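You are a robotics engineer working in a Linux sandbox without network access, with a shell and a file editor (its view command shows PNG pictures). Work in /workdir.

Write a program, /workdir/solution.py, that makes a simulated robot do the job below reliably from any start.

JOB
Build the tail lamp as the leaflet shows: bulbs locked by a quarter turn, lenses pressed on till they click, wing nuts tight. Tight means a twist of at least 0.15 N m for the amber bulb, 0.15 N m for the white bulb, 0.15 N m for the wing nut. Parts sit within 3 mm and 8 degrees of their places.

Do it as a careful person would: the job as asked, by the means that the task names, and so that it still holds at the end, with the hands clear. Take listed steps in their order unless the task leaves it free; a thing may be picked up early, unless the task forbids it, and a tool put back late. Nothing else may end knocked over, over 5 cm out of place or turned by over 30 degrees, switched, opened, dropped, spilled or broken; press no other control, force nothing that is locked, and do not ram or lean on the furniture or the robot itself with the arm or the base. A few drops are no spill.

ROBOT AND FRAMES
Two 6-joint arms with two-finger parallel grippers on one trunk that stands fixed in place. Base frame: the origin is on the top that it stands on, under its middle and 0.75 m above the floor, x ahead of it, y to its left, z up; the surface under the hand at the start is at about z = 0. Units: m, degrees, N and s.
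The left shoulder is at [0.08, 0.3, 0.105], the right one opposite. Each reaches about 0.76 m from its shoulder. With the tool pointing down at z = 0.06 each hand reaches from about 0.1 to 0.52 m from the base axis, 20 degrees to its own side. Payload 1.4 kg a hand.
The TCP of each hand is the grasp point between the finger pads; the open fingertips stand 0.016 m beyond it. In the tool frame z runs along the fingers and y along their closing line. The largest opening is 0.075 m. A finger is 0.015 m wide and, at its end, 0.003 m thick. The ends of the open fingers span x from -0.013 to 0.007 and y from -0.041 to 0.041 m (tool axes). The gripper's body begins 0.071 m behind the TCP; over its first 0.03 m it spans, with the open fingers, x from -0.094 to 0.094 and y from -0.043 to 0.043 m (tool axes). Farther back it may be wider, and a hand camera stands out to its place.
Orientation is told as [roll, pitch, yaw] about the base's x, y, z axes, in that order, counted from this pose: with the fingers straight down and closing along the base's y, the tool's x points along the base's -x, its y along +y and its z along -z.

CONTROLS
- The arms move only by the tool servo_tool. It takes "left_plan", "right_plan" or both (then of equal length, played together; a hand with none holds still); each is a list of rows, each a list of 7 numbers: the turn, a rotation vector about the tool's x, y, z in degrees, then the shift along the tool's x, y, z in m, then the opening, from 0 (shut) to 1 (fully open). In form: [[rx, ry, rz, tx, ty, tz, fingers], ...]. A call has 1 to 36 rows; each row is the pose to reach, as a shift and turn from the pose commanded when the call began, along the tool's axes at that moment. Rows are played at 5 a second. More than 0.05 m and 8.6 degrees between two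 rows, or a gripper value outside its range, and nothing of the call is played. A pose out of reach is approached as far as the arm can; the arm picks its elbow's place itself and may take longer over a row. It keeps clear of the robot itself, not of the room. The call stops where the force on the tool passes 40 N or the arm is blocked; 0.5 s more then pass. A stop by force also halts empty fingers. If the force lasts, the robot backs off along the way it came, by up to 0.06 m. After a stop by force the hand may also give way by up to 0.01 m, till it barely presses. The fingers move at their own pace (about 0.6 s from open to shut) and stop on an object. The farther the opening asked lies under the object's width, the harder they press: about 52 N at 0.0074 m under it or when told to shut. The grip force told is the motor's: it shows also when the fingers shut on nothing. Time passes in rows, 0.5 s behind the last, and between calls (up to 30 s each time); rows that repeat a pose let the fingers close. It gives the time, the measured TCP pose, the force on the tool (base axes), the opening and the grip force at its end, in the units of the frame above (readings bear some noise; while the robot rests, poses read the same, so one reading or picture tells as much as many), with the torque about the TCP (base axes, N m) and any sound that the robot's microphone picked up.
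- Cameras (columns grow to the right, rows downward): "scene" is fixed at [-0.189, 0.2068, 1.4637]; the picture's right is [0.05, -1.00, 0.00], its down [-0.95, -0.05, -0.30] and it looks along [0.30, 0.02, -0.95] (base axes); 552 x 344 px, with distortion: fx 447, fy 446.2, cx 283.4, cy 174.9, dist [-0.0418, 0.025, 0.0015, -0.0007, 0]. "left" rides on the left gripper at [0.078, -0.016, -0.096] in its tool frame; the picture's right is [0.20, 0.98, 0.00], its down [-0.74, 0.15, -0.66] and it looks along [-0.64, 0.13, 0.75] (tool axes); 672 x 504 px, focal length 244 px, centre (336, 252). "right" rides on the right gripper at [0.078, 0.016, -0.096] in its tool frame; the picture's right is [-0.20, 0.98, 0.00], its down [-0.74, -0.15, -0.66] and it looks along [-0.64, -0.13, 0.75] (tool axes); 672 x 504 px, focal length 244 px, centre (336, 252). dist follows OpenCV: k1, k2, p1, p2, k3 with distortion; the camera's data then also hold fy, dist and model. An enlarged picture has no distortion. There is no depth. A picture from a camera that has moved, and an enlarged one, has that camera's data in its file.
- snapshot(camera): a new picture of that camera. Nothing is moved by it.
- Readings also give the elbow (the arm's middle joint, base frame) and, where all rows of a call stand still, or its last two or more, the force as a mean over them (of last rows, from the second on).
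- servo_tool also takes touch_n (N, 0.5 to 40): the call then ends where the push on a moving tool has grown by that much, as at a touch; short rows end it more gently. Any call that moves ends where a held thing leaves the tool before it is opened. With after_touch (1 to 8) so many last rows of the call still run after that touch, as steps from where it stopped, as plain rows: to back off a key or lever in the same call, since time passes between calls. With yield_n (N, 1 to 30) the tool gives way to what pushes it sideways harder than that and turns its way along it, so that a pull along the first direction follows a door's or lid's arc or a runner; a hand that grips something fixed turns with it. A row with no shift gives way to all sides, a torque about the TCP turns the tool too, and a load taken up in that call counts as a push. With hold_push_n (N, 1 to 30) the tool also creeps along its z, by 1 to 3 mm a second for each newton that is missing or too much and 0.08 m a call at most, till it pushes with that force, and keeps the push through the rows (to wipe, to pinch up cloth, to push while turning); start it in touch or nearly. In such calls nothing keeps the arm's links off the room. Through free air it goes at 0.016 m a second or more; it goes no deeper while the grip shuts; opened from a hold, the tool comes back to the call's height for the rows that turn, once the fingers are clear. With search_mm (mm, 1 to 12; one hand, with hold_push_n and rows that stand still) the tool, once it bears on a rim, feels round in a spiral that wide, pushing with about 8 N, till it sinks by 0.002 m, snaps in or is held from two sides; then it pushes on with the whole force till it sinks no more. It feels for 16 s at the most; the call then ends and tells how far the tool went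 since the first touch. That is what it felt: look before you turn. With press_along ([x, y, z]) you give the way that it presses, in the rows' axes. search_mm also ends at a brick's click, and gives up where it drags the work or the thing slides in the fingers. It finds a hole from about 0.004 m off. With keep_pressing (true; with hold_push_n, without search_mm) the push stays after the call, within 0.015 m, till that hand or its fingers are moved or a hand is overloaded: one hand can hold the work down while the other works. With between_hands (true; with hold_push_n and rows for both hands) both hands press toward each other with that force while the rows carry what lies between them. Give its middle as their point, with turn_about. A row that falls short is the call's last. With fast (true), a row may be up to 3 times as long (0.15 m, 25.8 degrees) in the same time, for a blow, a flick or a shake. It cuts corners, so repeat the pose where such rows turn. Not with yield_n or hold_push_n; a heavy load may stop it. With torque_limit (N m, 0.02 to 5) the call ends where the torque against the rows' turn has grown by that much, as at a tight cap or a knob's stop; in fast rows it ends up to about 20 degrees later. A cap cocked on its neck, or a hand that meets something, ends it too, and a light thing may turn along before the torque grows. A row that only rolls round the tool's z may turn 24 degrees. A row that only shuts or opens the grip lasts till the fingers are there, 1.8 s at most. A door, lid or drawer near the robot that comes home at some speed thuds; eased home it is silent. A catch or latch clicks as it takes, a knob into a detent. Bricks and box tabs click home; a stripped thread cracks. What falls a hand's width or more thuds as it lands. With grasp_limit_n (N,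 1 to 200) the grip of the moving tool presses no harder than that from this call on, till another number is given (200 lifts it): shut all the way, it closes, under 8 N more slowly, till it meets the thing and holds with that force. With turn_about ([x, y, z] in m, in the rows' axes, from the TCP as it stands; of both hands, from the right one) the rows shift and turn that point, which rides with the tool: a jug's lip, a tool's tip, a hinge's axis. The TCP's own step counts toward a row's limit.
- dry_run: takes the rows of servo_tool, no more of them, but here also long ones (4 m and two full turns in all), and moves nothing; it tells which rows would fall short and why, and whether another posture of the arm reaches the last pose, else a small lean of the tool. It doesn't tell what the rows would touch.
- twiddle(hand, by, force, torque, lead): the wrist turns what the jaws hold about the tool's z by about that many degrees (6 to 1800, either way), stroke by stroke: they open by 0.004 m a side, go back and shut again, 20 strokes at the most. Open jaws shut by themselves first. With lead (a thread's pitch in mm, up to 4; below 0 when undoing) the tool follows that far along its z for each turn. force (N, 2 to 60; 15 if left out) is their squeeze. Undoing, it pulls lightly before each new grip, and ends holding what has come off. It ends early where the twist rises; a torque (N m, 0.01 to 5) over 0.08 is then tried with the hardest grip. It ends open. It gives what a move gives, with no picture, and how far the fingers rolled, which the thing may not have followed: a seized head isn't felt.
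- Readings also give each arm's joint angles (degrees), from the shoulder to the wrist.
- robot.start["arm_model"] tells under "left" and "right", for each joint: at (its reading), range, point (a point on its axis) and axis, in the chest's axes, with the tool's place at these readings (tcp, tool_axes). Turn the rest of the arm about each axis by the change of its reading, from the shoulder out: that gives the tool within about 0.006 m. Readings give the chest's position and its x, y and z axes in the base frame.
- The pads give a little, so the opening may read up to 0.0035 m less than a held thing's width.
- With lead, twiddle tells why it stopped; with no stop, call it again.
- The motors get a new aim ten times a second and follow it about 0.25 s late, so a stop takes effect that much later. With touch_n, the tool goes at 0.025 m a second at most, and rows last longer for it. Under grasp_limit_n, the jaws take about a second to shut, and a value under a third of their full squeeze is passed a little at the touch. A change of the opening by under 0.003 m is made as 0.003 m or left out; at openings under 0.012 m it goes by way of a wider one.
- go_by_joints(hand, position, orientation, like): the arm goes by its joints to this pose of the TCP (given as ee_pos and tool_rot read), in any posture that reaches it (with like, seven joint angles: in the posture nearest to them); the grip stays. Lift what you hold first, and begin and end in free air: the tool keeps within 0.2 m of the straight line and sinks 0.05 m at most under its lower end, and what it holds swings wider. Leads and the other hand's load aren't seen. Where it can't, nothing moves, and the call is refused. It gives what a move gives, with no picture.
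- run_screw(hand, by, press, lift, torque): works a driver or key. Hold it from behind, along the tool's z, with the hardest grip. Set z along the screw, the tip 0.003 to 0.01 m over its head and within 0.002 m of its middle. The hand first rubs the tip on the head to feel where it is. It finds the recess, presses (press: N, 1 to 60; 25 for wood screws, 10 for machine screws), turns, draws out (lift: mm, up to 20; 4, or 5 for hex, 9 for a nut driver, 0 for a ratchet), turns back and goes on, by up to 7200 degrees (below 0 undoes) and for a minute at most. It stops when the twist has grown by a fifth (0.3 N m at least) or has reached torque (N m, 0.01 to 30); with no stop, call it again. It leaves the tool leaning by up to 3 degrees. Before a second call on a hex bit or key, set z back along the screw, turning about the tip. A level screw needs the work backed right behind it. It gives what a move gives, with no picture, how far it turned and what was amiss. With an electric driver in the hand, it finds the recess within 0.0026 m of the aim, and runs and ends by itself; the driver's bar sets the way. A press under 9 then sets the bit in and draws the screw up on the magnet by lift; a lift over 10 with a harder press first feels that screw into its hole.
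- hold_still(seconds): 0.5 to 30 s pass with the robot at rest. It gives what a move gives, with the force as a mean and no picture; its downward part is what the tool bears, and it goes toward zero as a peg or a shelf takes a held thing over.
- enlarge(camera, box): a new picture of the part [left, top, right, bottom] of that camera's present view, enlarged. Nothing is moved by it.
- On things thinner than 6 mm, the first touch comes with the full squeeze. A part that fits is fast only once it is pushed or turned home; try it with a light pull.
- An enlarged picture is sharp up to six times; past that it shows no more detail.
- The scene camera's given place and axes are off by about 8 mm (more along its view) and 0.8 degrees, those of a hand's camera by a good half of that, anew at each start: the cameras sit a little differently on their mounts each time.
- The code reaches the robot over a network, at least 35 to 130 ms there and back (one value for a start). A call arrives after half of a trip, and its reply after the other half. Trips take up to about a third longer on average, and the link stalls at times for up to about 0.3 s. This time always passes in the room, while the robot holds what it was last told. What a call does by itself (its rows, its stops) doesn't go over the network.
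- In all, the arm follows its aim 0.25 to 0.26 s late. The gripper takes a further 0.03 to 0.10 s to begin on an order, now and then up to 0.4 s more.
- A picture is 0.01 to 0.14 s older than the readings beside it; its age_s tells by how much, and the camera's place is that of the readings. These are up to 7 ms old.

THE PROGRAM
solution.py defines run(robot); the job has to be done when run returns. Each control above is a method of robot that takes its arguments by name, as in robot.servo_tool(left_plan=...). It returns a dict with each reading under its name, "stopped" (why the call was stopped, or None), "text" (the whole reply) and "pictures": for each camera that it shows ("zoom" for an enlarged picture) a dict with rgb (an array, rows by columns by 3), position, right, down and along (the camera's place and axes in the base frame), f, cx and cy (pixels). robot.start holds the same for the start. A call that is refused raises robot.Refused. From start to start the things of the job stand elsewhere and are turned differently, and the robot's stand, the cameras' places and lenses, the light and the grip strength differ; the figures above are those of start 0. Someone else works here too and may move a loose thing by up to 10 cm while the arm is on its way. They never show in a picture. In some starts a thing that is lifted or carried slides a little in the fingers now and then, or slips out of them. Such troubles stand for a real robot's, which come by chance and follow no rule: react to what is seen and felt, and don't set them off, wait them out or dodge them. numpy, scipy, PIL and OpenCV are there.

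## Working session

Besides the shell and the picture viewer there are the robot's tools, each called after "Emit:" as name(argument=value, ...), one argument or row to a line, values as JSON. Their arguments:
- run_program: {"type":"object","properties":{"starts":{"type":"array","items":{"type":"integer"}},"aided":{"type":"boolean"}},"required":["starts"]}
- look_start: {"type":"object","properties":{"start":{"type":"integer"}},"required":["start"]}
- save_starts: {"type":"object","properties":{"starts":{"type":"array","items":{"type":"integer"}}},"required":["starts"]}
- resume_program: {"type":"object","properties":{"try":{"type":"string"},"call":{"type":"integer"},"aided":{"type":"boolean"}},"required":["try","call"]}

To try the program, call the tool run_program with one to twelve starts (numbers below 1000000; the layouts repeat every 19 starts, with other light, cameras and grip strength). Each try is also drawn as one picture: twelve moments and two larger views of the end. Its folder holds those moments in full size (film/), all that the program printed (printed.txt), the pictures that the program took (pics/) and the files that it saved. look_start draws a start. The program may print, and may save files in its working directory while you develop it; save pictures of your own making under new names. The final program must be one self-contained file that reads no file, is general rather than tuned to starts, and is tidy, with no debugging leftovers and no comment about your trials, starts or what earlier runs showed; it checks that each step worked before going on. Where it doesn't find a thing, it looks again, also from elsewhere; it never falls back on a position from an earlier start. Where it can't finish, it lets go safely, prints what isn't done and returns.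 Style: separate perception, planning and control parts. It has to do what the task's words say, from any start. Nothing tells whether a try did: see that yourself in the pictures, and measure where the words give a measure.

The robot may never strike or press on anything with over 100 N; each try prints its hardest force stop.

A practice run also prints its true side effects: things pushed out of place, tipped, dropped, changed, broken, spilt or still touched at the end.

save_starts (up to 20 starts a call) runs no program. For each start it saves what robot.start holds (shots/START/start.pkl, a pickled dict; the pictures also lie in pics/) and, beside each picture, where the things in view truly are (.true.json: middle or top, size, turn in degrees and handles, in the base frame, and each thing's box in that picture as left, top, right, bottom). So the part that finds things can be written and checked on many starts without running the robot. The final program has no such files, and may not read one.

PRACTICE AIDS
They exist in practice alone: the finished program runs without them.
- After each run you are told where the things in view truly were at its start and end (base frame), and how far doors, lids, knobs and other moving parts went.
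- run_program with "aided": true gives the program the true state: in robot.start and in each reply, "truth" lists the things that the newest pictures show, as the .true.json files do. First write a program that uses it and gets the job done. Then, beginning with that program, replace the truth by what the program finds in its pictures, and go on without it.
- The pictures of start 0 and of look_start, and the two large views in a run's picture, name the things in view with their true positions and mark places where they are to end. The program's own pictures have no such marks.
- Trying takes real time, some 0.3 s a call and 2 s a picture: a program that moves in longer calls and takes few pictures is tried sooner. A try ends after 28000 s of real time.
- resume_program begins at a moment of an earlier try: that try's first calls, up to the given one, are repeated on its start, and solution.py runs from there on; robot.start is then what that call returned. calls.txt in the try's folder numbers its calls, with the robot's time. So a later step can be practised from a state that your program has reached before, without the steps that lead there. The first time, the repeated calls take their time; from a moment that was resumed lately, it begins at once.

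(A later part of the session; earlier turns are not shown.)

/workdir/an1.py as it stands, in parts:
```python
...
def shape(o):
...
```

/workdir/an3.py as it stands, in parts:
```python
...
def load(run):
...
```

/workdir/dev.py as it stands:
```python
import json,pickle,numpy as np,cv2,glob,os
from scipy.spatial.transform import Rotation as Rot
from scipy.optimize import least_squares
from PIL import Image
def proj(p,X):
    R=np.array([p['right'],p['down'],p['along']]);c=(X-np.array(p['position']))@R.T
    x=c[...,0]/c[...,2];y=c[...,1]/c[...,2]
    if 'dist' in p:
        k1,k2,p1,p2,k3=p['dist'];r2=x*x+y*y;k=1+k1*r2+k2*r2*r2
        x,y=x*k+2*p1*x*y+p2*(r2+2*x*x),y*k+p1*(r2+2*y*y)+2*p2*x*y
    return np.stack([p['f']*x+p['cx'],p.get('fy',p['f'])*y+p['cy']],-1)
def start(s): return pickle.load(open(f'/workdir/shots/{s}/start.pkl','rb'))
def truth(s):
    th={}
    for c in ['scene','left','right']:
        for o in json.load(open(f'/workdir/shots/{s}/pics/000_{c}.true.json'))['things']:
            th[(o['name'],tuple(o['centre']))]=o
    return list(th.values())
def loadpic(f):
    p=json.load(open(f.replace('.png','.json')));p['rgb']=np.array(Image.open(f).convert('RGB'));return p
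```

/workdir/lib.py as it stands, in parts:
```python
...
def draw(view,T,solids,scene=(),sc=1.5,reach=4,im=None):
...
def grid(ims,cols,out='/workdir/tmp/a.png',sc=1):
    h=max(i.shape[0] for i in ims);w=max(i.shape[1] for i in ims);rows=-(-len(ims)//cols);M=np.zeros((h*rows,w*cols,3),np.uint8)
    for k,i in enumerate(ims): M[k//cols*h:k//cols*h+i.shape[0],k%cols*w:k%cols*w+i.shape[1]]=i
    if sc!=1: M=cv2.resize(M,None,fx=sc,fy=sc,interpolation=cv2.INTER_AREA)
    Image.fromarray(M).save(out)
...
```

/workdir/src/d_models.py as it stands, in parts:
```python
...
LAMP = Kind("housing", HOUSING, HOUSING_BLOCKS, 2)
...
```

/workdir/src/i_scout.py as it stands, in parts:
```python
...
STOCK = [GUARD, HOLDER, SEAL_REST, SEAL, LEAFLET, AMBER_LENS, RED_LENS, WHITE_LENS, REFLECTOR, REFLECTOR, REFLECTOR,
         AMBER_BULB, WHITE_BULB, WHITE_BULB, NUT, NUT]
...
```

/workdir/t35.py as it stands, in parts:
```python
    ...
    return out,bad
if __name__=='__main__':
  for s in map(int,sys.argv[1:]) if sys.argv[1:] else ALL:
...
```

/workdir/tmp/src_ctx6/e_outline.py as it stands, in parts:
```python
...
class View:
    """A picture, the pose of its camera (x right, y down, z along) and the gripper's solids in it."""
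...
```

```bash
cd /workdir; cut -c1-175 runs/031_start41/out.txt | sed -n 1,130p
```

```text
  60   72.0    find_housing . -> True
  60   72.0    look_for leaflet . . -> leaflet[295   0 132]
  60   72.0    look_for guard . . -> guard[ 123 -234   32]
  60   72.0    look_for bulb holder . . -> bulb holder[  1 296   8]
  60   72.0    look_for seal rest . . -> seal rest[126 116   6]
  60   72.0    look_for seal . . -> seal[126 115  14]
  60   72.0    look_for amber lens . . -> amber lens[-186 -230   25]
  60   72.0    look_for red lens . . -> red lens[ -25 -440   25]
  60   72.0    look_for white lens . . -> white lens[ -74 -197   25]
  60   72.0    look_for reflector . . -> reflector[ 57 199   7]
  60   72.0    look_for reflector . . -> reflector[-201   41    7]
  60   72.0    look_for reflector . . -> reflector[-111  204    7]
  60   72.0    look_for amber bulb . . -> amber bulb[-79 120  11]
  60   72.0    look_for white bulb . . -> white bulb[ 57 387  11]
  60   72.0    look_for white bulb . . -> white bulb[221 321  11]
  60   72.0    look_for wing nut . . -> wing nut[-205 -109    7]
  60   72.0    look_for wing nut . . -> wing nut[-122   16    7]
  80  141.0 CHECKPOINT seat0
  80  141.0 >> fill seal y0.0
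  80  141.0    next_move -> HOP seal[126 115  14] left g4 final=True cost 0.7 to [ 0.  0.  0.  0.  0. 37.] q [-9. 44. 68. 69. -0. -9.]
  80  141.0 >> examine HOP seal[126 115  14] left g4 final=True cost 0.7 to [ 0.  0.  0.  0.  0. 37.] q [-9. 44. 68. 69. -0. -9.]
  84  151.7      fit housing 22 0.77 [-0.03 -0.04 -0.    0.4  -0.33 -0.16]
  84  151.7      fit seal_rest 92 0.9 [ 0.    0.    0.16  0.8  -1.32  0.  ]
  84  151.7      fit seal 339 0.86 [ 0.    0.    0.04  0.58 -0.59  0.  ]
  84  151.7      fit reflector 114 0.77 [ 0.    0.    0.    0.83 -0.44  0.  ]
  84  151.7    review . . -> ()
  85  151.7      fit seal 560 0.59 [-0.03 -0.03 -0.15 -4.41  0.79  1.8 ]
  85  151.7    next_move -> HOP seal[122 115  14] left g4 final=True cost 0.6 to [ 0.  0.  0.  0.  0. 37.] q [-9. 43. 70. 68. -0. -9.]
  85  151.7 >> perform HOP seal[122 115  14] left g4 final=True cost 0.6 to [ 0.  0.  0.  0.  0. 37.] q [-9. 43. 70. 68. -0. -9.] seal y0.0
  88  158.1      fit seal 552 0.89 [ 0.05  0.2   0.23  3.33 -0.3   0.09]
  91  162.3    settle . -> True
  91  162.3    come_down left seal[126 115  14] . 0.026 -> None
  91  162.3   ST come_down l tcp [126.  145.3  25.7] w 26.3 slack [ 0.3  0.3  0.2  0.1  0.  -0.1] F [ 1.  -0.7  0.5] T [-0.02  0.01 -0.06]
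  92  164.1    close_on left seal[126 115  14] . 30 -> None
  92  164.1   ST close_on l tcp [125.9 145.5  25.7] w 13.8 slack [ 0.3  0.3  0.3  0.   0.  -0.1] F [ 0.  -0.7  1.2] T [ 0.08 -0.05 -0.02]
  93  166.2 >> install left seal y0.0 0
  95  169.0      fit housing 539 0.94 [-0.01 -0.2  -0.01 -0.35 -0.25 -0.32]
  96  169.0      fit seal 515 0.89 [ 0.55  0.22 -0.15 -0.28  0.05 -0.11]
  96  169.0      fit seal 515 0.9 [ 0.55  0.25 -0.15 -0.29  0.05 -0.1 ]
  99  172.8      fit housing 529 0.96 [-0.03  0.01  0.08 -0.14  0.1   0.11]
 100  172.8      fit seal 510 0.84 [ 0.55  0.19 -0.16 -0.24  0.06 -0.07]
 100  172.8      fit seal 510 0.84 [ 0.55  0.21 -0.16 -0.26  0.06 -0.06]
 103  176.3    settle . . -> True
 104  176.3      fit housing 532 0.97 [ 0.04 -0.02 -0.01  0.21  0.03 -0.  ]
 105  176.3      fit seal 513 0.88 [ 0.53  0.27 -0.18 -0.25  0.06 -0.09]
 105  176.3      fit seal 513 0.88 [ 0.54  0.3  -0.18 -0.26  0.06 -0.08]
 106  177.7    settle . . -> True
 107  177.7      fit housing 538 0.96 [-0.04  0.01  0.02  0.17  0.14 -0.01]
 108  177.7      fit seal 513 0.88 [ 0.54  0.27 -0.18 -0.25  0.06 -0.09]
 108  177.7      fit seal 513 0.88 [ 0.54  0.3  -0.18 -0.27  0.06 -0.08]
 108  177.7    settle . . -> True
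 108  177.7    line_up left seal y0.0 . -> None
 108  177.7   ST line_up l tcp [ 0.7 30.8 57.2] w 13.8 slack [ 0.2  0.   0.2 -0.2  0.1 -0.1] F [-0.2 -0.1  0.1] T [0.   0.   0.02] load [-0.2  0.3  0.1  0.3 -0.3 43.5]
 109  180.3    sink left 0.007 . -> 0.00429
 109  180.3   ST sink l tcp [ 0.2 31.3 53.1] w 13.8 slack [ 0.3  1.9  0.2 -0.2  0.  -0.1] F [-2.5  0.7  4.3] T [0.02 0.04 0.  ] load [ 0.3  0.9  0.1 -0.4  0.3 39.2]
 110  181.5    push left 3 . 0.4 -> None
 110  181.5   ST push l tcp [ 0.3 31.5 51.7] w 13.8 slack [-0.   1.9  0.5 -0.2  0.4  0. ] F [-4.   2.   3.2] T [-0.06  0.02 -0.01] load [ 0.5  1.   0.1 -0.4  0.6 37.6]
 111  182.7    push left 6 . 0.4 -> None
 111  182.7   ST push l tcp [ 0.2 31.3 47.9] w 13.8 slack [ 0.1  2.2  1.  -0.3  1.  -0. ] F [-3.4  1.6  7.1] T [-0.07 -0.11  0.02] load [ 0.8  1.4  0.  -0.6  0.4 33.7]
 111  182.7    goes_in left seal y0.0 -> True
 111  182.7   ST goes_in l tcp [ 0.2 31.3 47.9] w 13.8 slack [ 0.1  2.2  1.  -0.3  1.  -0. ] F [-3.4  1.6  7.1] T [-0.07 -0.11  0.02] load [ 0.8  1.4  0.  -0.6  0.4 33.7]
 116  188.8      fit housing 713 0.96 [-0.05 -0.1  -0.08 -1.24 -0.61 -0.38]
 118  192.8    push left 5 . -> None
 118  192.8   ST push l tcp [-0.   2.2 53.4] w 59.0 slack [ 0.   1.7  0.6 -0.5  0.4  0. ] F [0.  0.5 3.8] T [ 0.08  0.05 -0.04]
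 119  194.9    push left 12 . -> None
 119  194.9   ST push l tcp [-0.4  2.  50.7] w 58.8 slack [-0.   3.6  1.7 -1.5  1.1 -0. ] F [-1.   1.6 11.9] T [-0.27 -0.16  0.01]
 120  196.9    push left 20 . -> None
 120  196.9   ST push l tcp [-0.6  1.6 49.5] w 58.8 slack [-0.3  5.6  3.  -2.9  2.3 -0.2] F [-2.9  3.8 20.5] T [-0.3  -0.25  0.01]
 122  200.7    press_seal seal[ 0  0 36] -> left
 123  200.7      fit housing 743 0.97 [ 0.13  0.11  0.02 -0.01  0.56  0.54]
 124  200.7      fit seal 436 0.77 [-0.18  0.51 -0.04  0.1   0.45  0.23]
 124  200.7    inspect left seal[ 0  0 34] -> [-0.18  0.51 -0.04  0.08  0.44  0.23]
 124  200.7    perform -> True
 124  200.7 CHECKPOINT seat1
 124  200.7 >> fill reflector y0.062
 124  200.7    next_move -> HOP reflector[-201   41    7] left g0 final=True cost 0.2 to [  0.   0. -45.   0.  62.  34.] q [-66.  -3. 132.  51.  -1.  -6.]
 124  200.7 >> examine HOP reflector[-201   41    7] left g0 final=True cost 0.2 to [  0.   0. -45.   0.  62.  34.] q [-66.  -3. 132.  51.  -1.  -6.]
 126  205.5      fit housing 180 0.93 [-0.06  0.04 -0.03 -0.27  0.13  0.28]
 126  205.5      fit reflector 127 0.61 [0.   0.   0.   0.25 0.28 0.  ]
 126  205.5      fit reflector 166 0.66 [ 0.    0.    0.   -0.44 -0.66  0.  ]
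 126  205.5      fit amber_bulb 30 1.0 [0.   0.   0.17 0.41 0.06 0.  ]
 126  205.5    review . . -> ()
 127  205.5      fit reflector 629 0.85 [-0.06 -0.01  0.   -0.66  0.04  0.86]
 127  205.5    next_move -> HOP reflector[-201   41    7] left g0 final=True cost 0.2 to [  0.   0. -45.   0.  62.  34.] q [-66.  -3. 132.  51.  -1.  -6.]
 127  205.5 >> perform HOP reflector[-201   41    7] left g0 final=True cost 0.2 to [  0.   0. -45.   0.  62.  34.] q [-66.  -3. 132.  51.  -1.  -6.] reflector y0.062
 130  210.6      fit reflector 605 0.84 [-0.14 -0.04  0.    0.54  0.06  0.26]
 132  213.6    settle . -> True
 132  213.6    come_down left reflector[-201   41    7] . 0.062 -> None
 132  213.6   ST come_down l tcp [-200.8   42.3   21.9] w 61.9 slack [ 0.3  0.3  0.2 -0.2 -0.3  0.2] F [-1.   0.6  1.2] T [0.03 0.   0.03]
 133  215.5    close_on left reflector[-201   41    7] . 30 -> None
 133  215.5   ST close_on l tcp [-200.7   42.4   21.8] w 45.0 slack [ 0.3  0.3  0.3 -0.3 -0.3  0.2] F [-1.2  0.1  2. ] T [ 0.02 -0.03  0.02]
 134  217.5 >> install left reflector y0.062 -0.7854
 136  220.4      fit housing 545 0.95 [ 0.15  0.03  0.14 -0.16  0.6   0.38]
 137  220.4      fit reflector 573 0.83 [-0.15 -0.18  0.01  0.27 -0.26 -0.01]
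 137  220.4      fit reflector 573 0.85 [-0.19 -0.22  0.17  0.38 -0.34 -0.17]
 140  223.9      fit housing 512 0.94 [-0.11 -0.04 -0.13  0.36 -0.35 -0.16]
 141  223.9      fit reflector 577 0.82 [-0.17 -0.15 -0.02  0.27 -0.29  0.05]
 141  223.9      fit reflector 577 0.83 [-0.21 -0.19 -0.03  0.37 -0.36 -0.11]
 150  233.5    settle . . -> True
 151  233.5      fit housing 515 0.95 [ 0.08  0.02 -0.01 -0.55 -0.22 -0.  ]
 152  233.5      fit reflector 576 0.81 [-0.23 -0.13  0.14  0.26 -0.26  0.05]
 152  233.5      fit reflector 576 0.84 [-0.27 -0.18  0.2   0.36 -0.32 -0.09]
 155  236.9    settle . . -> True
 156  236.9      fit housing 514 0.95 [-0.02  0.01 -0.02 -0.11 -0.26  0.07]
 157  236.9      fit reflector 576 0.83 [-0.21 -0.15  0.09  0.28 -0.24  0.01]
 157  236.9      fit reflector 576 0.84 [-0.26 -0.2   0.15  0.39 -0.31 -0.15]
 158  238.4    settle . . -> True
 158  238.4    line_up left reflector y0.062 . -> None
 158  238.4   ST line_up l tcp [-0.4 62.3 70.4] w 45.0 slack [-0.1 -0.2  0.1 -0.1 -0.1  0.1] F [ 1.5 -0.3  0.2] T [ 0.04  0.01 -0.04] load [ -0.3  -0.7 -44.8   0.6  61.3  48.6
 159  240.6    sink left 0.007 . -> 0.003625
 159  240.6   ST sink l tcp [-0.4 62.9 66.8] w 45.0 slack [-0.1  1.5  0.2 -0.1 -0.2  0.1] F [-2.1  2.   0.8] T [-0.01  0.02 -0.02] load [ -0.1   0.1 -44.8   0.3  62.1  45. ]
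 160  241.8    push left 3 . 0.4 -> None
 160  241.8   ST push l tcp [-0.3 62.8 64.2] w 45.0 slack [-0.   1.2  0.4 -0.3 -0.1 -0. ] F [-0.4  0.3  1.7] T [0.03 0.07 0.  ] load [ -0.    0.4 -44.8   0.3  62.1  42.3]
 161  243.1    push left 6 . 0.4 -> None
 161  243.1   ST push l tcp [-0.5 61.9 57.8] w 45.0 slack [ 0.2  1.1  0.9 -0.6 -0.2  0. ] F [ 0.2 -0.5  2.6] T [ 0.01  0.04 -0.03] load [  0.1   1.3 -45.   -0.1  61.4  36. ]
 161  243.1    goes_in left reflector y0.062 -> True
 161  243.1   ST goes_in l tcp [-0.5 61.9 57.8] w 45.0 slack [ 0.2  1.1  0.9 -0.6 -0.2  0. ] F [ 0.2 -0.5  2.6] T [ 0.01  0.04 -0.03] load [  0.1   1.3 -45.   -0.1  61.4  36. 
 166  248.3      fit housing 608 0.94 [ 0.    0.06  0.09 -0.14  0.84  0.12]
 167  248.3      fit reflector 609 0.78 [ 0.11 -0.2   0.    0.42 -0.34  0.02]
 167  248.3    inspect left reflector[ 0 62 39] -> [ 0.11 -0.2  -0.    0.45 -0.32  0.02]
 167  248.3    perform -> True
 167  248.3 CHECKPOINT seat2
 167  248.3 >> fill reflector y0.0
 167  248.3    next_move -> HOP reflector[ 57 198   7] left g0 final=True cost 0.3 to [  0.   0. -30.   0.   0.  34.] q [-3. 27. 96. 58. -0. -3.]
 167  248.3 >> examine HOP reflector[ 57 198   7] left g0 final=True cost 0.3 to [  0.   0. -30.   0.   0.  34.] q [-3. 27. 96. 58. -0. -3.]
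 169  252.7      fit housing 334 0.88 [ 0.05 -0.02  0.06  1.28 -0.05  0.27]
 169  252.7      fit bulb_holder 142 0.99 [ 0.    0.    0.01 -0.38 -1.07  0.  ]
 169  252.7      fit seal_rest 111 0.92 [ 0.    0.   -0.16 -1.28  1.08  0.  ]
 169  252.7      fit reflector 129 0.64 [ 0.    0.    0.   -1.4   0.75  0.  ]
 169  252.7      fit white_bulb 32 0.97 [ 0.    0.   -1.21 -0.33 -1.77  0.  ]
```

```bash
cd /workdir; cat > lg.sh <<'EOF'
#!/bin/bash
# lg.sh RUN START from to [grep -v pattern]
awk -v a=$3 -v b=$4 '$1>=a && $1<=b' runs/$1_start$2/out.txt | grep -v -E "${5:-ZZZZ}" | sed -E 's/ +/ /g; s/\[ /[/g; s/ \]/]/g; s/^ //' | cut -c1-${W:-190}
EOF
chmod +x lg.sh; dmesg 2>/dev/null | tail -3; free -m; grep CHECK runs/031_start41/out.txt | tr '\n' ';'; ./lg.sh 031 41 880 1000 'fit (housing|bulb|seal|refl|amber|white|red|guard)|ST (sink|come)'
```

```text
               total        used        free      shared  buff/cache   available
Mem:            3984         346        3319          13         554        3637
Swap:              0           0           0
  80  141.0 CHECKPOINT seat0; 124  200.7 CHECKPOINT seat1; 167  248.3 CHECKPOINT seat2; 206  291.6 CHECKPOINT seat3; 236  332.0 CHECKPOINT seat4; 298  435.2 CHECKPOINT seat5; 361  520.9 CHECKPOINT seat6; 415  602.1 CHECKPOINT seat7; 451  650.9 CHECKPOINT seat8; 511  736.2 CHECKPOINT seat9; 617  861.4 CHECKPOINT seat10; 673  945.3 CHECKPOINT seat11; 892 1361.8 CHECKPOINT seat12;881 1344.5 fit wing_nut 47 0.51 [0. 0. -4.43 -0.23 -0.87 -1.72]
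881 1344.5 measure_heading left wing nut[0 126 44] -> -0.07725
883 1347.7 settle . -> True
884 1349.3 close_on left wing nut[0 126 44] . 30 -> None
884 1349.3 ST close_on l tcp [-0. 121.8 56.1] w 12.0 slack [-0.3 0.2 0.3 -0.2 0.3 -0.3] F [-1. 1.7 0.9] T [-0.12 -0.04 0.]
885 1354.6 << servo_tool stopped in row 12 (left hand): the torque grew by the amount asked; the commanded pose is now the measured one
887 1357.8 resists left wing nut[0 126 44] -> True
887 1357.8 ST resists l tcp [-4.4 124.6 55.9] w 12.0 slack [-0.1 -0.1 0.1 -1.2 -1.7 4.8] F [0.6 -1.5 1.6] T [0.21 0.13 0.46]
890 1361.8 stroke wing nut[0 126 44] wing nut y0.126 3.142 -> (left True)
892 1361.8 fit wing_nut 110 0.64 [0.05 0.09 -2.33 0.05 0.01 0.59]
892 1361.8 inspect left wing nut[0 126 44] -> [0.05 0.09 -2.33 0.03 0.02 0.59]
892 1361.8 perform -> True
892 1361.8 CHECKPOINT seat12
892 1361.8 >> fill wing nut y-0.126
892 1361.8 next_move -> HOP wing nut[-122 16 7] left g11 final=False cost 8.3 to [13. 23. 118. -131. -1. 2.] q [-40. -4. 135. 42. -30. 73.]
892 1361.8 >> examine HOP wing nut[-122 16 7] left g11 final=False cost 8.3 to [13. 23. 118. -131. -1. 2.] q [-40. -4. 135. 42. -30. 73.]
896 1370.6 fit wing_nut 30 0.8 [0. 0. -1. -0.11 0.57 0.]
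896 1370.6 review . . -> ()
897 1370.6 fit wing_nut 149 0.79 [-0.07 -0.01 0.81 0.12 -0.49 -0.6]
897 1370.6 next_move -> HOP wing nut[-122 16 7] left g11 final=False cost 8.3 to [13. 23. 118. -131. -1. 2.] q [-40. -4. 135. 42. -30. 74.]
897 1370.6 >> perform HOP wing nut[-122 16 7] left g11 final=False cost 8.3 to [13. 23. 118. -131. -1. 2.] q [-40. -4. 135. 42. -30. 74.] wing nut y-0.126
900 1376.5 fit wing_nut 136 0.82 [0.05 -0.03 0.67 -0.16 0.4 -0.01]
903 1380.8 settle . -> True
903 1380.8 come_down left wing nut[-122 17 7] . 0.046 -> None
904 1382.6 close_on left wing nut[-122 17 7] . 40 -> None
904 1382.6 ST close_on l tcp [-116.7 27.7 17.5] w 30.9 slack [0.2 0.1 0.2 -0.2 -0.4 -0.2] F [-1.1 -0.5 2.] T [0.11 -0.02 0.04]
907 1388.5 fit wing_nut 118 0.65 [-0.08 0.24 -0.32 0.15 -0.16 -0.22]
907 1388.5 fit wing_nut 119 0.39 [-0.06 0.06 -0.11 -2.92 -1.56 -2.09]
909 1392.7 sink left 0.005 . -> 0.001325
912 1397.0 put_down left . -> None
912 1397.0 ST put_down l tcp [-132.3 0.5 58.] w 46.0 slack [0.6 -1.7 -1. 1.2 0. 1.2] F [-0.7 -1. -3.3] T [-0.16 -0.03 0.06]
912 1397.0 perform -> False
912 1397.0 next_move -> HOP wing nut[-131 2 9] right g0 final=True cost 0.7 to [0. 0. -45. 0. -126. 43.] q [74. 40. 75. 65. 1. -46.]
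912 1397.0 >> examine HOP wing nut[-131 2 9] right g0 final=True cost 0.7 to [0. 0. -45. 0. -126. 43.] q [74. 40. 75. 65. 1. -46.]
917 1410.2 fit wing_nut 27 0.89 [0. 0. 5.37 -2.41 -2.11 0.]
917 1410.2 review . . -> ()
918 1410.2 fit wing_nut 123 0.79 [0. 0.04 -0.77 -2.04 0.3 0.01]
918 1410.2 next_move -> HOP wing nut[-135 0 9] right g0 final=True cost 0.7 to [0. 0. -45. 0. -126. 43.] q [75. 39. 77. 64. 1. -49.]
918 1410.2 >> perform HOP wing nut[-135 0 9] right g0 final=True cost 0.7 to [0. 0. -45. 0. -126. 43.] q [75. 39. 77. 64. 1. -49.] wing nut y-0.126
921 1414.4 fit wing_nut 115 0.77 [0.05 0.02 -0.13 0.49 0.16 -0.82]
925 1420.5 settle . -> False
925 1420.5 come_down right wing nut[-134 0 9] . 0.026 -> None
926 1422.1 close_on right wing nut[-134 0 9] . 40 -> None
926 1422.1 ST close_on r tcp [-137.3 -5.2 16.] w 12.0 slack [-0.6 0.4 -1.2 0.7 -0.1 0.2] F [-0.2 2. 3.] T [0. 0.14 -0.02]
927 1423.9 >> install right wing nut y-0.126 -0.7854
931 1431.2 fit wing_nut 99 0.69 [-0.02 0.14 -0.04 0.56 -0.08 0.01]
931 1431.2 fit wing_nut 98 0.67 [-1.01 -0.96 0.13 0.99 -0.72 -0.95]
935 1435.2 fit wing_nut 101 0.67 [-0.12 0.07 -0.1 0.5 -0.04 0.05]
935 1435.2 fit wing_nut 98 0.71 [-1.36 -1.23 0.15 0.88 -0.67 -0.9]
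945 1446.8 settle . . -> False
947 1446.8 fit wing_nut 101 0.65 [-0.1 0.12 -0.11 0.48 -0.05 0.07]
947 1446.8 fit wing_nut 98 0.71 [-1.71 -1.58 0.17 0.89 -0.65 -0.86]
957 1457.6 settle . . -> False
959 1457.6 fit wing_nut 101 0.62 [-0.18 0.04 -0.11 0.49 -0.04 0.1]
959 1457.6 fit wing_nut 98 0.69 [-1.89 -1.76 0.12 0.96 -0.74 -1.]
968 1468.0 settle . . -> True
968 1468.0 line_up right wing nut y-0.126 . -> None
968 1468.0 ST line_up r tcp [-2.3 -124. 64.] w 12.0 slack [-0.1 0.1 -0.2 -0.1 -0.1 0.3] F [0.2 0.1 0.8] T [0.01 0.07 -0.03] load [0.5 0.1 -44.7 0.1 -125.7 48.]
969 1470.2 sink right 0.007 . -> 0.00709
970 1471.4 push right 3 . 0.4 -> None
970 1471.4 ST push r tcp [-0.7 -124.2 56.5] w 12.0 slack [0.1 2. 0.5 0. -0.5 0.1] F [1.8 0.2 8.4] T [-0.1 0.01 -0.03] load [-0.3 -0.3 -44.6 1.7 -126.1 40.6]
970 1471.4 goes_in right wing nut y-0.126 -> True
970 1471.4 ST goes_in r tcp [-0.7 -124.2 56.5] w 12.0 slack [0.1 2. 0.5 0. -0.5 0.1] F [1.8 0.2 8.4] T [-0.1 0.01 -0.03] load [-0.3 -0.3 -44.6 1.7 -126.1 40.6]
977 1484.7 fit wing_nut 106 0.8 [0. 0. -0.52 -0.47 0.32 0.08]
977 1484.7 measure_heading right wing nut[0 -126 50] -> -0.009092
980 1489.0 settle . -> False
981 1490.8 close_on right wing nut[0 -126 50] . 30 -> None
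981 1490.8 ST close_on r tcp [3.1 -128.9 60.6] w 12.0 slack [-0.4 0.3 -0.3 0.4 0.2 -0.1] F [2. 1.8 3.2] T [-0.01 0.16 -0.07]
983 1499.0 << servo_tool stopped in row 7 (right hand): the torque grew by the amount asked; the commanded pose is now the measured one
984 1500.4 resists right wing nut[0 -126 50] -> True
984 1500.4 ST resists r tcp [-7.2 -123.8 60.9] w 11.7 slack [0. 1.1 -2.1 2.1 -0.9 4.4] F [-6.5 -11.4 -5.4] T [1.7 -0.62 0.79]
987 1504.6 stroke wing nut[0 -126 49] wing nut y-0.126 3.142 -> (right True)
989 1504.6 fit wing_nut 104 0.37 [0.69 0.58 -6.82 -2.92 -3.22 -1.08]
989 1504.6 inspect right wing nut[0 -126 44] -> None
989 1504.6 perform -> True
993 1509.7 back_off right -> None
993 1509.7 ST back_off r tcp [-7.1 -125. 112.3] w 20.0 slack [0. -1.5 -1. 0.9 0. -0.] F [0.2 -0.3 -3.5] T [0.04 -0.06 -0.02]
995 1514.3 back_off left -> None
995 1514.3 ST back_off l tcp [-117.6 277.1 167.4] w 46.0 slack [-0.4 0.2 0.6 -0.1 0.1 0.2] F [0. -0.4 2.] T [-0.03 0.03 0.08]
996 1515.6 END real 1595 cpu 102 {'snapshot': [62.0, 43.0, 0.0], 'go_by_joints': [7.0, 4.0, 12.0], 'servo_tool': [726.0, 1192.0, 1504.0], 'enlarge': [201.0, 136.0, 0.0]}
```

```bash
cd /workdir; cat lib.py; cat show.py; sed -n 1,400p src/e_outline.py
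```

```text
import glob,pickle,json,time,sys
for _f in sorted(glob.glob('/workdir/src/*.py')): exec(compile(open(_f).read(),_f,'exec'))
from dev import start,truth,loadpic
from PIL import Image
np.set_printoptions(precision=2,suppress=True,linewidth=170)
K6=np.array([57.3]*3+[1e3]*3)
def draw(view,T,solids,scene=(),sc=1.5,reach=4,im=None):
    if im is None: im=cv2.resize(view.rgb.astype(np.uint8),None,fx=sc,fy=sc,interpolation=cv2.INTER_CUBIC)
    o=Outline(view,T,solids,scene,4)
    if len(o.points):
        d,w=o.edges(reach)
        for p,e,t in zip(o.pixels,d,w):
            q=(p+.5)*sc-.5
            cv2.circle(im,(int(q[0]*4),int(q[1]*4)),4,(0,0,255) if t>.3 and abs(e)<1.5 else (255,0,0),-1,shift=2)
    return im
def grid(ims,cols,out='/workdir/tmp/a.png',sc=1):
    h=max(i.shape[0] for i in ims);w=max(i.shape[1] for i in ims);rows=-(-len(ims)//cols);M=np.zeros((h*rows,w*cols,3),np.uint8)
    for k,i in enumerate(ims): M[k//cols*h:k//cols*h+i.shape[0],k%cols*w:k%cols*w+i.shape[1]]=i
    if sc!=1: M=cv2.resize(M,None,fx=sc,fy=sc,interpolation=cv2.INTER_AREA)
    Image.fromarray(M).save(out)
def truth_housing(tr):
    s=[o for o in tr if o['name']=='lens seal'][0]
    return flat(*s['centre'][:2],np.radians(s['yaw']+90))@pose((-.125,-.115,0))
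"""python3 show.py RUN cols scale pattern...  -> tmp/a.png"""
import sys,glob,os
from PIL import Image,ImageDraw
r=glob.glob(f'/workdir/runs/{sys.argv[1]}*')[0];cols=int(sys.argv[2]);sc=float(sys.argv[3]);fs=[]
for p in sys.argv[4:]:
    if '-' in p and p.replace('-','').isdigit():
        a,b=map(int,p.split('-'));fs+=[f for f in sorted(glob.glob(r+'/f[0-9]*.jpg')) if a<=int(os.path.basename(f)[1:].split('_')[0])<=b]
    else: fs+=sorted(glob.glob(f'{r}/{p}' if '/' in p else f'{r}/f*{p}*.jpg'))
w,h=int(672*sc),int(504*sc);M=Image.new('RGB',(w*cols,h*(-(-len(fs)//cols))));d=ImageDraw.Draw(M)
for k,f in enumerate(fs):
    im=Image.open(f).convert('RGB');s=min(w/im.width,h/im.height);M.paste(im.resize((int(im.width*s),int(im.height*s)),Image.LANCZOS),(k%cols*w,k//cols*h));d.text((k%cols*w+3,k//cols*h+3),os.path.basename(f)[:-4],fill=(255,0,255))
M.save('/workdir/tmp/a.png');print(len(fs))


# ======================================================================================
# Perception: fitting the outlines of solids to pictures
# ======================================================================================

def shade(rgb):
    """Colour measures whose differences hardly depend on exposure or colour cast."""
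    log = np.log(np.asarray(rgb, np.float32) + 12)
    return np.stack([2 * (log[..., 0] - log[..., 1]), log[..., 2] - log[..., 1], 0.35 * log[..., 1]], -1)


SHADES = shade(list(COLOURS.values()))
MODEL_ERROR = 0.05 * MM


class View:
    """A picture, the pose of its camera (x right, y down, z along) and the gripper's solids in it."""

    def __init__(self, picture, camera, gripper=()):
        self.rgb = np.asarray(picture["rgb"], np.float32)
        self.focal = picture["f"]
        self.centre = np.array([picture["cx"], picture["cy"]], float) - 0.5
        self.size = np.array(self.rgb.shape[1::-1])
        self.pose = camera
        self.gripper = gripper

    def project(self, points):
        """Pixels and depths of points."""
        local = (points - self.pose[:3, 3]) @ self.pose[:3, :3]
        return local[..., :2] / np.maximum(local[..., 2:], 0.005) * self.focal + self.centre, local[..., 2]

    def rays(self, pixels):
        """Directions of pixels, scaled to a depth of one."""
        slope = (np.asarray(pixels, float) - self.centre) / self.focal
        return slope @ self.pose[:3, :2].T + self.pose[:3, 2]

    def on_level(self, pixels, height=0.0):
        rays = self.rays(pixels)
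        return self.pose[:3, 3] + rays * ((height - self.pose[2, 3]) / np.minimum(rays[..., 2:], -1e-3))

    def contains(self, pixels, margin=0):
        return ((pixels >= margin) & (pixels <= self.size - 1 - margin)).all(-1)

    def near_things(self):
        return [(self.pose @ T, solids) for T, solids in self.gripper]

    def cast(self, pixels, scene):
        """Depth, material and place in the scene's list of what each pixel shows first."""
        rays, origin = self.rays(pixels), self.pose[:3, 3]
        down = rays[:, 2] < -0.05
        depth = np.where(down, -origin[2] / np.minimum(rays[:, 2], -0.05), 10.0)
        material = np.where(down, MATERIAL["table"], MATERIAL["unknown"])
        owner = np.full(len(rays), -1)
        square = (rays * rays).sum(1)
        for index, (T, solids) in enumerate(scene):
            start, local = (origin - T[:3, 3]) @ T[:3, :3], rays @ T[:3, :3]
            for solid in solids:
                to = solid.centre - start
                near = np.flatnonzero(to @ to - (local @ to) ** 2 / square < solid.radius ** 2)
                if len(near):
                    found = solid.depth_along(start, local[near])
                    first = found < depth[near] + (owner[near] < 0) * 0.02
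                    hit = near[first]
                    depth[hit], material[hit], owner[hit] = found[first], solid.material, index
        return depth, material, owner

    def paint(self, image, T, solid, value, grow):
        """Writes a value into the pixels that a solid covers, and some more round them."""
        points = apply(T, solid.points)
        depth = self.project(points)[1] - 0.015
        front, behind = depth > 0, depth <= 0
        if front.any():
            share = depth[front, None] / (depth[front, None] - depth[behind])
            cuts = points[front, None] + share[..., None] * (points[behind] - points[front, None])
            pixels = self.project(np.vstack([points[front], cuts.reshape(-1, 3)]))[0]
            hull = np.round(cv2.convexHull(pixels.astype(np.float32))).astype(np.int32)
            cv2.fillConvexPoly(image, hull, value)
            cv2.polylines(image, [hull], True, value, 2 * grow - 1)

    def cover(self, scene, grow):
        mask = np.zeros(self.rgb.shape[:2], np.uint8)
        for T, solids in scene:
            for solid in solids:
                self.paint(mask, T, solid, 1, grow)
        return mask > 0

    def sample(self, image, pixels):
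        at = pixels.astype(np.float32)
        return cv2.remap(image, at[..., 0], at[..., 1], cv2.INTER_LINEAR, borderMode=cv2.BORDER_REPLICATE)


class Outline:
    """Points on the visible outline of a body, with the change of colour expected across each."""

    MARGIN = 1.5

    def __init__(self, view, T, solids, scene, spacing):
        self.view = view
        pieces = [self.round_solid(view, T, solid, index, spacing) for index, solid in enumerate(solids)
                  if solid.traced]
        table = np.vstack([np.zeros((0, 13))] + pieces)
        table = table[view.contains(table[:, 3:5], 4)]
        everything = [(T, solids)] + list(scene) + view.near_things()
        across = self.MARGIN * table[:, 5:7]
        depth, material, owner = (found.reshape(2, -1) for found in view.cast(
            np.vstack([table[:, 3:5] - across, table[:, 3:5] + across]), everything))
        contrast = SHADES[material[1]] - SHADES[material[0]]
        rim = np.array([isinstance(solid, Rim) for solid in solids])[table[:, 9].astype(int)]
        silhouette = ((owner[0] == 0) & (material[0] == table[:, 8]) & (depth[0] > table[:, 7] - 0.012)
                      & (depth[1] > table[:, 7] + np.where(owner[1] == 0, 0.0025, -0.004))
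                      & ((norm(contrast) > 0.15) | np.isin(material[1], VARIED)))
        unhidden = ((owner == 0) & np.isin(material, VARIED)) | (depth > table[:, 7] - 0.004)
        keep = np.where(rim, unhidden.all(0), silhouette)
        table, contrast = table[keep], contrast[keep]
        self.points, self.pixels, self.normals, self.depths = table[:, :3], table[:, 3:5], table[:, 5:7], table[:, 7]
        self.solid, self.corners, self.share = table[:, 9].astype(int), table[:, 10:12].astype(int), table[:, 12]
        self.change = (contrast / np.maximum(norm(contrast), 0.15)[:, None] ** 2).astype(np.float32)
        self.varied = (rim | np.isin(material, VARIED).any(0))[keep]

    @staticmethod
    def round_solid(view, T, solid, index, spacing):
        points = apply(T, solid.points)
        pixels, depth = view.project(points)
        if depth.min() < 0.01 or (pixels.max(0) < 0).any() or (pixels.min(0) > view.size).any():
            return np.zeros((0, 13))
        start = cv2.convexHull(pixels.astype(np.float32), returnPoints=False)[:, 0]
        end = np.roll(start, -1)
        edge = pixels[end] - pixels[start]
        length = np.maximum(norm(edge), 1e-6)
        run = np.r_[0, np.cumsum(length)]
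        along = np.arange(spacing / 2, run[-1], spacing)
        on = np.searchsorted(run, along) - 1
        if isinstance(solid, Rim):
            shown = ((solid.faces @ T[:3, :3].T * unit(view.pose[:3, 3] - points)).sum(1) > 0.05)[start[on]]
            along, on = along[shown], on[shown]
        a, b, share = start[on], end[on], (along - run[on]) / length[on]
        at = pixels[a] + share[:, None] * edge[on]
        share = share * depth[a] / (share * depth[a] + (1 - share) * depth[b])
        return np.c_[points[a] + share[:, None] * (points[b] - points[a]), at,
                     edge[on][:, ::-1] * (1, -1) / length[on, None], depth[a] + share * (depth[b] - depth[a]),
                     np.tile((solid.material, index), (len(on), 1)), a, b, share]

    def pull(self):
        """Pixels that each point moves outward per metre that it is shifted along x, y and z."""
        view = self.view
        inward = -(self.normals * (self.pixels - view.centre)).sum(1) / view.focal
        return np.c_[self.normals, inward] @ view.pose[:3, :3].T * (view.focal / self.depths)[:, None]

    def jacobian(self, pivot):
        pull = self.pull()
        return np.c_[np.cross(self.points - pivot, pull), pull]

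    def profiles(self, reach):
        """Across each point: how well the colour changes as expected, and how sharp an edge there is.

        Beside metal, print or something unknown, any edge will do.
        """
        width = 2 * reach + 1
        steps = np.arange(-reach - 2, reach + 3)
        pixels = self.pixels[:, None] + steps[None, :, None] * self.normals[:, None]
        along = 1.5 * self.normals[:, None, ::-1] * (1, -1)
        rgb = sum(self.view.sample(self.view.rgb, pixels + k * along) for k in (-1, 0, 1)) / 3

        def rise(values):
            return (values[:, 3:3 + width] - values[:, 1:1 + width] + values[:, 4:] - values[:, :width]) / 2

        match = np.where(self.varied[:, None], (norm(rise(np.log(rgb + 12))) - 0.06) / 0.4,
                         rise(np.einsum("nsc,nc->ns", shade(rgb), self.change)))
        return np.clip(match, 0, 1), norm(rgb[:, 3:3 + width] - rgb[:, 1:1 + width])

    def edges(self, reach):
        """How far outside each point the picture has its edge, and how far that edge can be trusted."""
        match, sharp = self.profiles(reach)
        steps, rows = np.arange(-reach, reach + 1), np.arange(len(match))
        best = np.clip((match * np.sqrt(sharp) * np.exp(-0.5 * (steps / reach) ** 2)).argmax(1), 2, 2 * reach - 2)
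        best += np.stack([sharp[rows, best + k] for k in (-1, 0, 1)], 1).argmax(1) - 1
        before, peak, after = (sharp[rows, best + k] for k in (-1, 0, 1))
        between = np.clip(0.5 * (before - after) / np.minimum(before - 2 * peak + after, -1e-3), -1, 1)
        found = match[rows, best]
        return steps[best] + between, np.clip(2.5 * found, 0, 1) * (found > 0.15)


@dataclass
class Fit:
    """A fitted pose, the step that led to it and what the pictures tell about that step."""
    pose: np.ndarray
    step: np.ndarray
    information: np.ndarray = field(default_factory=lambda: np.zeros((6, 6)))
    count: int = 0
    score: float = 0.0


def coarse_shift(match, jacobian, reach, spread, random):
    """The parameters that lay the outline on most matching edges, by a narrowing random search."""
    mean, covariance = np.zeros(jacobian.shape[1]), np.eye(jacobian.shape[1]) * spread ** 2
    rows = np.arange(len(match))
    for draws, blur in ((1200, 4), (300, 3), (300, 2), (300, 1.5), (300, 1), (300, 1)):
        soft = cv2.GaussianBlur(match, (0, 0), sigmaX=blur * reach / 30 + 0.3, sigmaY=1e-3)
        soft = np.pad(soft, ((0, 0), (1, 1)))
        trials = random.multivariate_normal(mean, covariance, draws)
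        trials[0] = mean
        at = np.clip(np.round(trials @ jacobian.T).astype(int) + reach + 1, 0, 2 * reach + 2)
        best = trials[np.argsort(-soft[rows, at].sum(1))[:25]]
        mean, covariance = best.mean(0), np.atleast_2d(np.cov(best.T)) * 1.5 + np.eye(len(mean)) * spread ** 2 * 1e-4
    return best[0]


def freedom(turn, shift, axes=np.eye(3)):
    """The steps (6 x n) that a fit may take: how far it may turn about and shift along the given axes."""
    sizes = np.r_[np.broadcast_to(turn, 3), np.broadcast_to(shift, 3)]
    return (np.kron(np.eye(2), axes) * sizes)[:, sizes > 0]


def fit_outline(views, T, solids, scene, steps, pivot=None, reaches=None, tries=3):
    """Moves a body from the pose T, within the given steps about the pivot, till its outline fits the views."""
    best = None
    for seed in range(tries):
        fit = fit_once(views, T, solids, scene, steps, pivot, reaches, np.random.default_rng(seed))
        best = fit if best is None or fit.score > best.score else best
        if best.score > 0.75:
            break
    return best


def fit_once(views, T, solids, scene, steps, pivot, reaches, random):
    pivot = T[:3, 3] if pivot is None else pivot
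    x = np.zeros(steps.shape[1])

    def moved():
        return nudged(pose(pivot), steps @ x) @ pose(-pivot) @ T

    def trace(spacing):
        return [outline for outline in (Outline(view, moved(), solids, scene, spacing) for view in views)
                if len(outline.points)]

    if reaches is None:
        doubt = np.hstack([1] + [norm(outline.jacobian(pivot) @ steps) for outline in trace(12)])
        widest = min(2.5 * np.percentile(doubt, 80), 80)
        reaches = [int(widest / 2 ** k) for k in range(4) if widest / 2 ** k >= 9] + [6, 4, 4]
    for reach in reaches:
        outlines = trace(7 if reach > 8 else 4)
        if sum(len(outline.points) for outline in outlines) < 8:
            return Fit(moved(), steps @ x)
        full = np.vstack([outline.jacobian(pivot + (steps @ x)[3:]) for outline in outlines])
        J = full @ steps
        if reach > 8:
            match = np.vstack([outline.profiles(reach)[0] / (1 + outline.varied[:, None]) for outline in outlines])
            match = match.astype(np.float32)
            x += coarse_shift(match, J, reach, reach / reaches[0], random)
            continue
        offset, trust = np.hstack([outline.edges(reach) for outline in outlines])
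        swell = np.hstack([0.2 + MODEL_ERROR * outline.view.focal / outline.depths for outline in outlines])
        J, full, change = np.c_[J, swell], np.c_[full, swell], np.zeros(len(x) + 1)
        for scale in (2.5, 1.5, 1.0, 1.0):
            weight = trust / (1 + ((offset - J @ change) / scale) ** 2) ** 2 / np.sqrt(1 + len(trust) / 20)
            change = np.linalg.solve((J.T * weight) @ J + np.eye(len(change)), (J.T * weight) @ offset - np.r_[x, 0])
        x += change[:-1]
    good = (trust > 0.3) & (np.abs(offset - J @ change) < 1.5)
    known = (full.T * weight) @ full
    known = known[:6, :6] - np.outer(known[6, :6], known[6, :6]) / (known[6, 6] + 1)
    return Fit(moved(), steps @ x, known, len(good), good.mean())
```

```bash
cd /workdir; for s in 41 42 38 44 49; do echo == $s; grep -E 'ST resists|stopped in row|stroke wing|measure_heading' runs/031_start$s/out.txt | sed -E 's/ +/ /g; s/\[ /[/g; s/; the commanded.*//; s/the torque grew by the amount asked/TQ/' | awk '$2>900' | grep -v 'measure_h' | cut -c1-150 | tail -22 | grep -v 'False)'; done
```

```text
== 41
 885 1354.6 << servo_tool stopped in row 12 (left hand): TQ
 887 1357.8 ST resists l tcp [-4.4 124.6 55.9] w 12.0 slack [-0.1 -0.1 0.1 -1.2 -1.7 4.8] F [0.6 -1.5 1.6] T [0.21 0.13 0.46]
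 890 1361.8 stroke wing nut[0 126 44] wing nut y0.126 3.142 -> (left True)
 983 1499.0 << servo_tool stopped in row 7 (right hand): TQ
 984 1500.4 ST resists r tcp [-7.2 -123.8 60.9] w 11.7 slack [0. 1.1 -2.1 2.1 -0.9 4.4] F [-6.5 -11.4 -5.4] T [1.7 -0.62 0.79]
 987 1504.6 stroke wing nut[0 -126 49] wing nut y-0.126 3.142 -> (right True)
== 42
 792 1167.8 << servo_tool stopped in row 14 (left hand): TQ
 796 1175.0 ST resists l tcp [-3.3 126.6 56.3] w 12.2 slack [-1. -0.1 1.3 -1.3 -1.3 4.7] F [3.9 -0.4 5. ] T [-0.11 0. 0.45]
 799 1178.8 stroke wing nut[0 126 44] wing nut y0.126 3.142 -> (left True)
 888 1303.3 << servo_tool stopped in row 10 (right hand): TQ
 891 1308.4 ST resists r tcp [-0.9 -131.6 60.9] w 11.9 slack [0. -2.2 1. -1.7 -1.7 5.3] F [5. 1.4 -0.5] T [0.57 -0.16 0.52]
 894 1312.8 stroke wing nut[0 -126 50] wing nut y-0.126 3.142 -> (right True)
== 38
 772 1130.8 << servo_tool stopped in row 17 (left hand): TQ
 776 1137.9 ST resists l tcp [-4.2 126.3 57.3] w 12.0 slack [-0.7 0.3 -1.1 0.9 -1.7 4.7] F [-5.3 -1.3 -5.8] T [0.05 -0.07 0.44]
 779 1141.8 stroke wing nut[0 126 44] wing nut y0.126 3.142 -> (left True)
 847 1235.1 << servo_tool stopped in row 4 (left hand): TQ
 851 1241.9 ST resists l tcp [-4.7 -126.5 61.5] w 12.0 slack [0.7 -1.4 1.3 -1.8 -0.9 2.4] F [4. -3.9 2.3] T [0.05 0.04 0.11]
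 862 1255.3 << servo_tool stopped in row 5 (left hand): TQ
 864 1258.5 ST resists l tcp [-4.5 -128.1 60.5] w 12.2 slack [1.1 -1.6 1.6 -2.7 -1.6 6. ] F [0.8 -4.3 2.4] T [0.4 -0.61 0.5 ]
 867 1262.8 stroke wing nut[0 -126 50] wing nut y-0.126 3.142 -> (left True)
== 44
 782 1064.7 << servo_tool stopped in row 18 (right hand): TQ
 785 1069.8 ST resists r tcp [-0.5 -61.3 74.1] w 24.1 slack [-1. -0.2 0.2 1.1 -1.2 6.2] F [1.5 2.3 1.4] T [0.14 0.03 0.55]
1195 1722.8 << servo_tool stopped in row 6 (right hand): TQ
1197 1725.9 ST resists r tcp [-3. 130.1 56.4] w 12.1 slack [0.1 1.4 -2. 2.1 -1.2 5.4] F [0.1 -6.3 -0.1] T [-0.12 0.27 0.56]
1200 1730.4 stroke wing nut[0 126 44] wing nut y0.126 3.142 -> (right True)
== 49
 847 1300.7 << servo_tool stopped in row 15 (left hand): TQ
 850 1305.9 ST resists l tcp [-3.7 126.4 55.9] w 12.2 slack [-0.1 -0.3 1. -1.3 -1.6 4.5] F [0.3 -0.7 0.6] T [-0.05 0.08 0.45]
 853 1310.2 stroke wing nut[0 126 44] wing nut y0.126 3.142 -> (left True)
 975 1496.9 << servo_tool stopped in row 9 (right hand): TQ
 979 1504.3 ST resists r tcp [-6.9 -121.8 60.9] w 11.7 slack [-0.3 1.9 -2.7 3.1 -0.6 3.8] F [-4.6 -5.4 0.5] T [0.03 0.06 0.05]
```

```bash
cd /workdir; cat > show.py <<'EOF'
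"""python3 show.py RUN START cols scale n1 n2-n3 ... [raw] -> tmp/a.png : recorded pictures with the fitted outlines"""
from lib import *
ALLK={k.name:k for k in STOCK+[LAMP]}
def records(run,s): return pickle.load(open(f'/workdir/runs/{run}_start{s}/rec.pkl','rb'))
def view_of(run,s,r):
    rgb=cv2.imread(f'/workdir/runs/{run}_start{s}/r{r["n"]:04d}.jpg')[...,::-1]
    return View(dict(rgb=rgb,f=r['f'],cx=r['c'][0]+.5,cy=r['c'][1]+.5),r['cam'],[(a,eval(b)) for a,b in r['grip']])
def scene_of(r): return [(a,eval(b)) for a,b in r['scene']]
def pic(run,s,n,R=None,raw=False):
    R=[r for r in (R or records(run,s)) if r['n']==n];v=view_of(run,s,R[0]);sc=672/v.rgb.shape[1]
    im=cv2.resize(v.rgb.astype(np.uint8),None,fx=sc,fy=sc,interpolation=cv2.INTER_CUBIC);last={}
    for r in R:
        k=(r['name'],tuple(np.round(r['T'][:3,3],2)))
        if k not in last or r['score']>last[k]['score']+.15: last[k]=r
    for r in last.values():
        if not raw: draw(view_of(run,s,r),r['out'],eval(r['solids']),scene_of(r),sc,im=im)
    cv2.putText(im,f'{s}:{n} '+' '.join(f"{r['name'][:9]} {r['score']:.2f}" for r in last.values()),(3,18),0,.6,(255,0,255),2);return im
if __name__=='__main__':
    a=sys.argv[1:];raw='raw' in a;a=[x for x in a if x!='raw'];run,s0,cols,sc=a[0],a[1],int(a[2]),float(a[3]);ims=[]
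    for p in a[4:]:
        s=s0
        if ':' in p: s,p=p.split(':')
        R=records(run,s);lo,hi=map(int,(p.split('-')*2)[:2])
        ims+=[pic(run,s,n,R,raw) for n in sorted({r['n'] for r in R if lo<=r['n']<=hi})]
    grid(ims,cols,sc=sc);print(len(ims))
EOF
python3 show.py 031 41 3 .75 968-990 42:880-900 raw; ls runs/031_start41/film runs/031_start41 | head -30
```

```text
8
runs/031_start41:
calls.txt
ck_0080_seat0.bin
ck_0124_seat1.bin
ck_0167_seat2.bin
ck_0206_seat3.bin
ck_0236_seat4.bin
ck_0298_seat5.bin
ck_0361_seat6.bin
ck_0415_seat7.bin
ck_0451_seat8.bin
ck_0511_seat9.bin
ck_0617_seat10.bin
ck_0673_seat11.bin
ck_0892_seat12.bin
film
film.png
out.txt
pics
printed.txt
r0084.jpg
r0085.jpg
r0088.jpg
r0095.jpg
r0096.jpg
r0099.jpg
r0100.jpg
r0104.jpg
r0105.jpg
r0107.jpg
```

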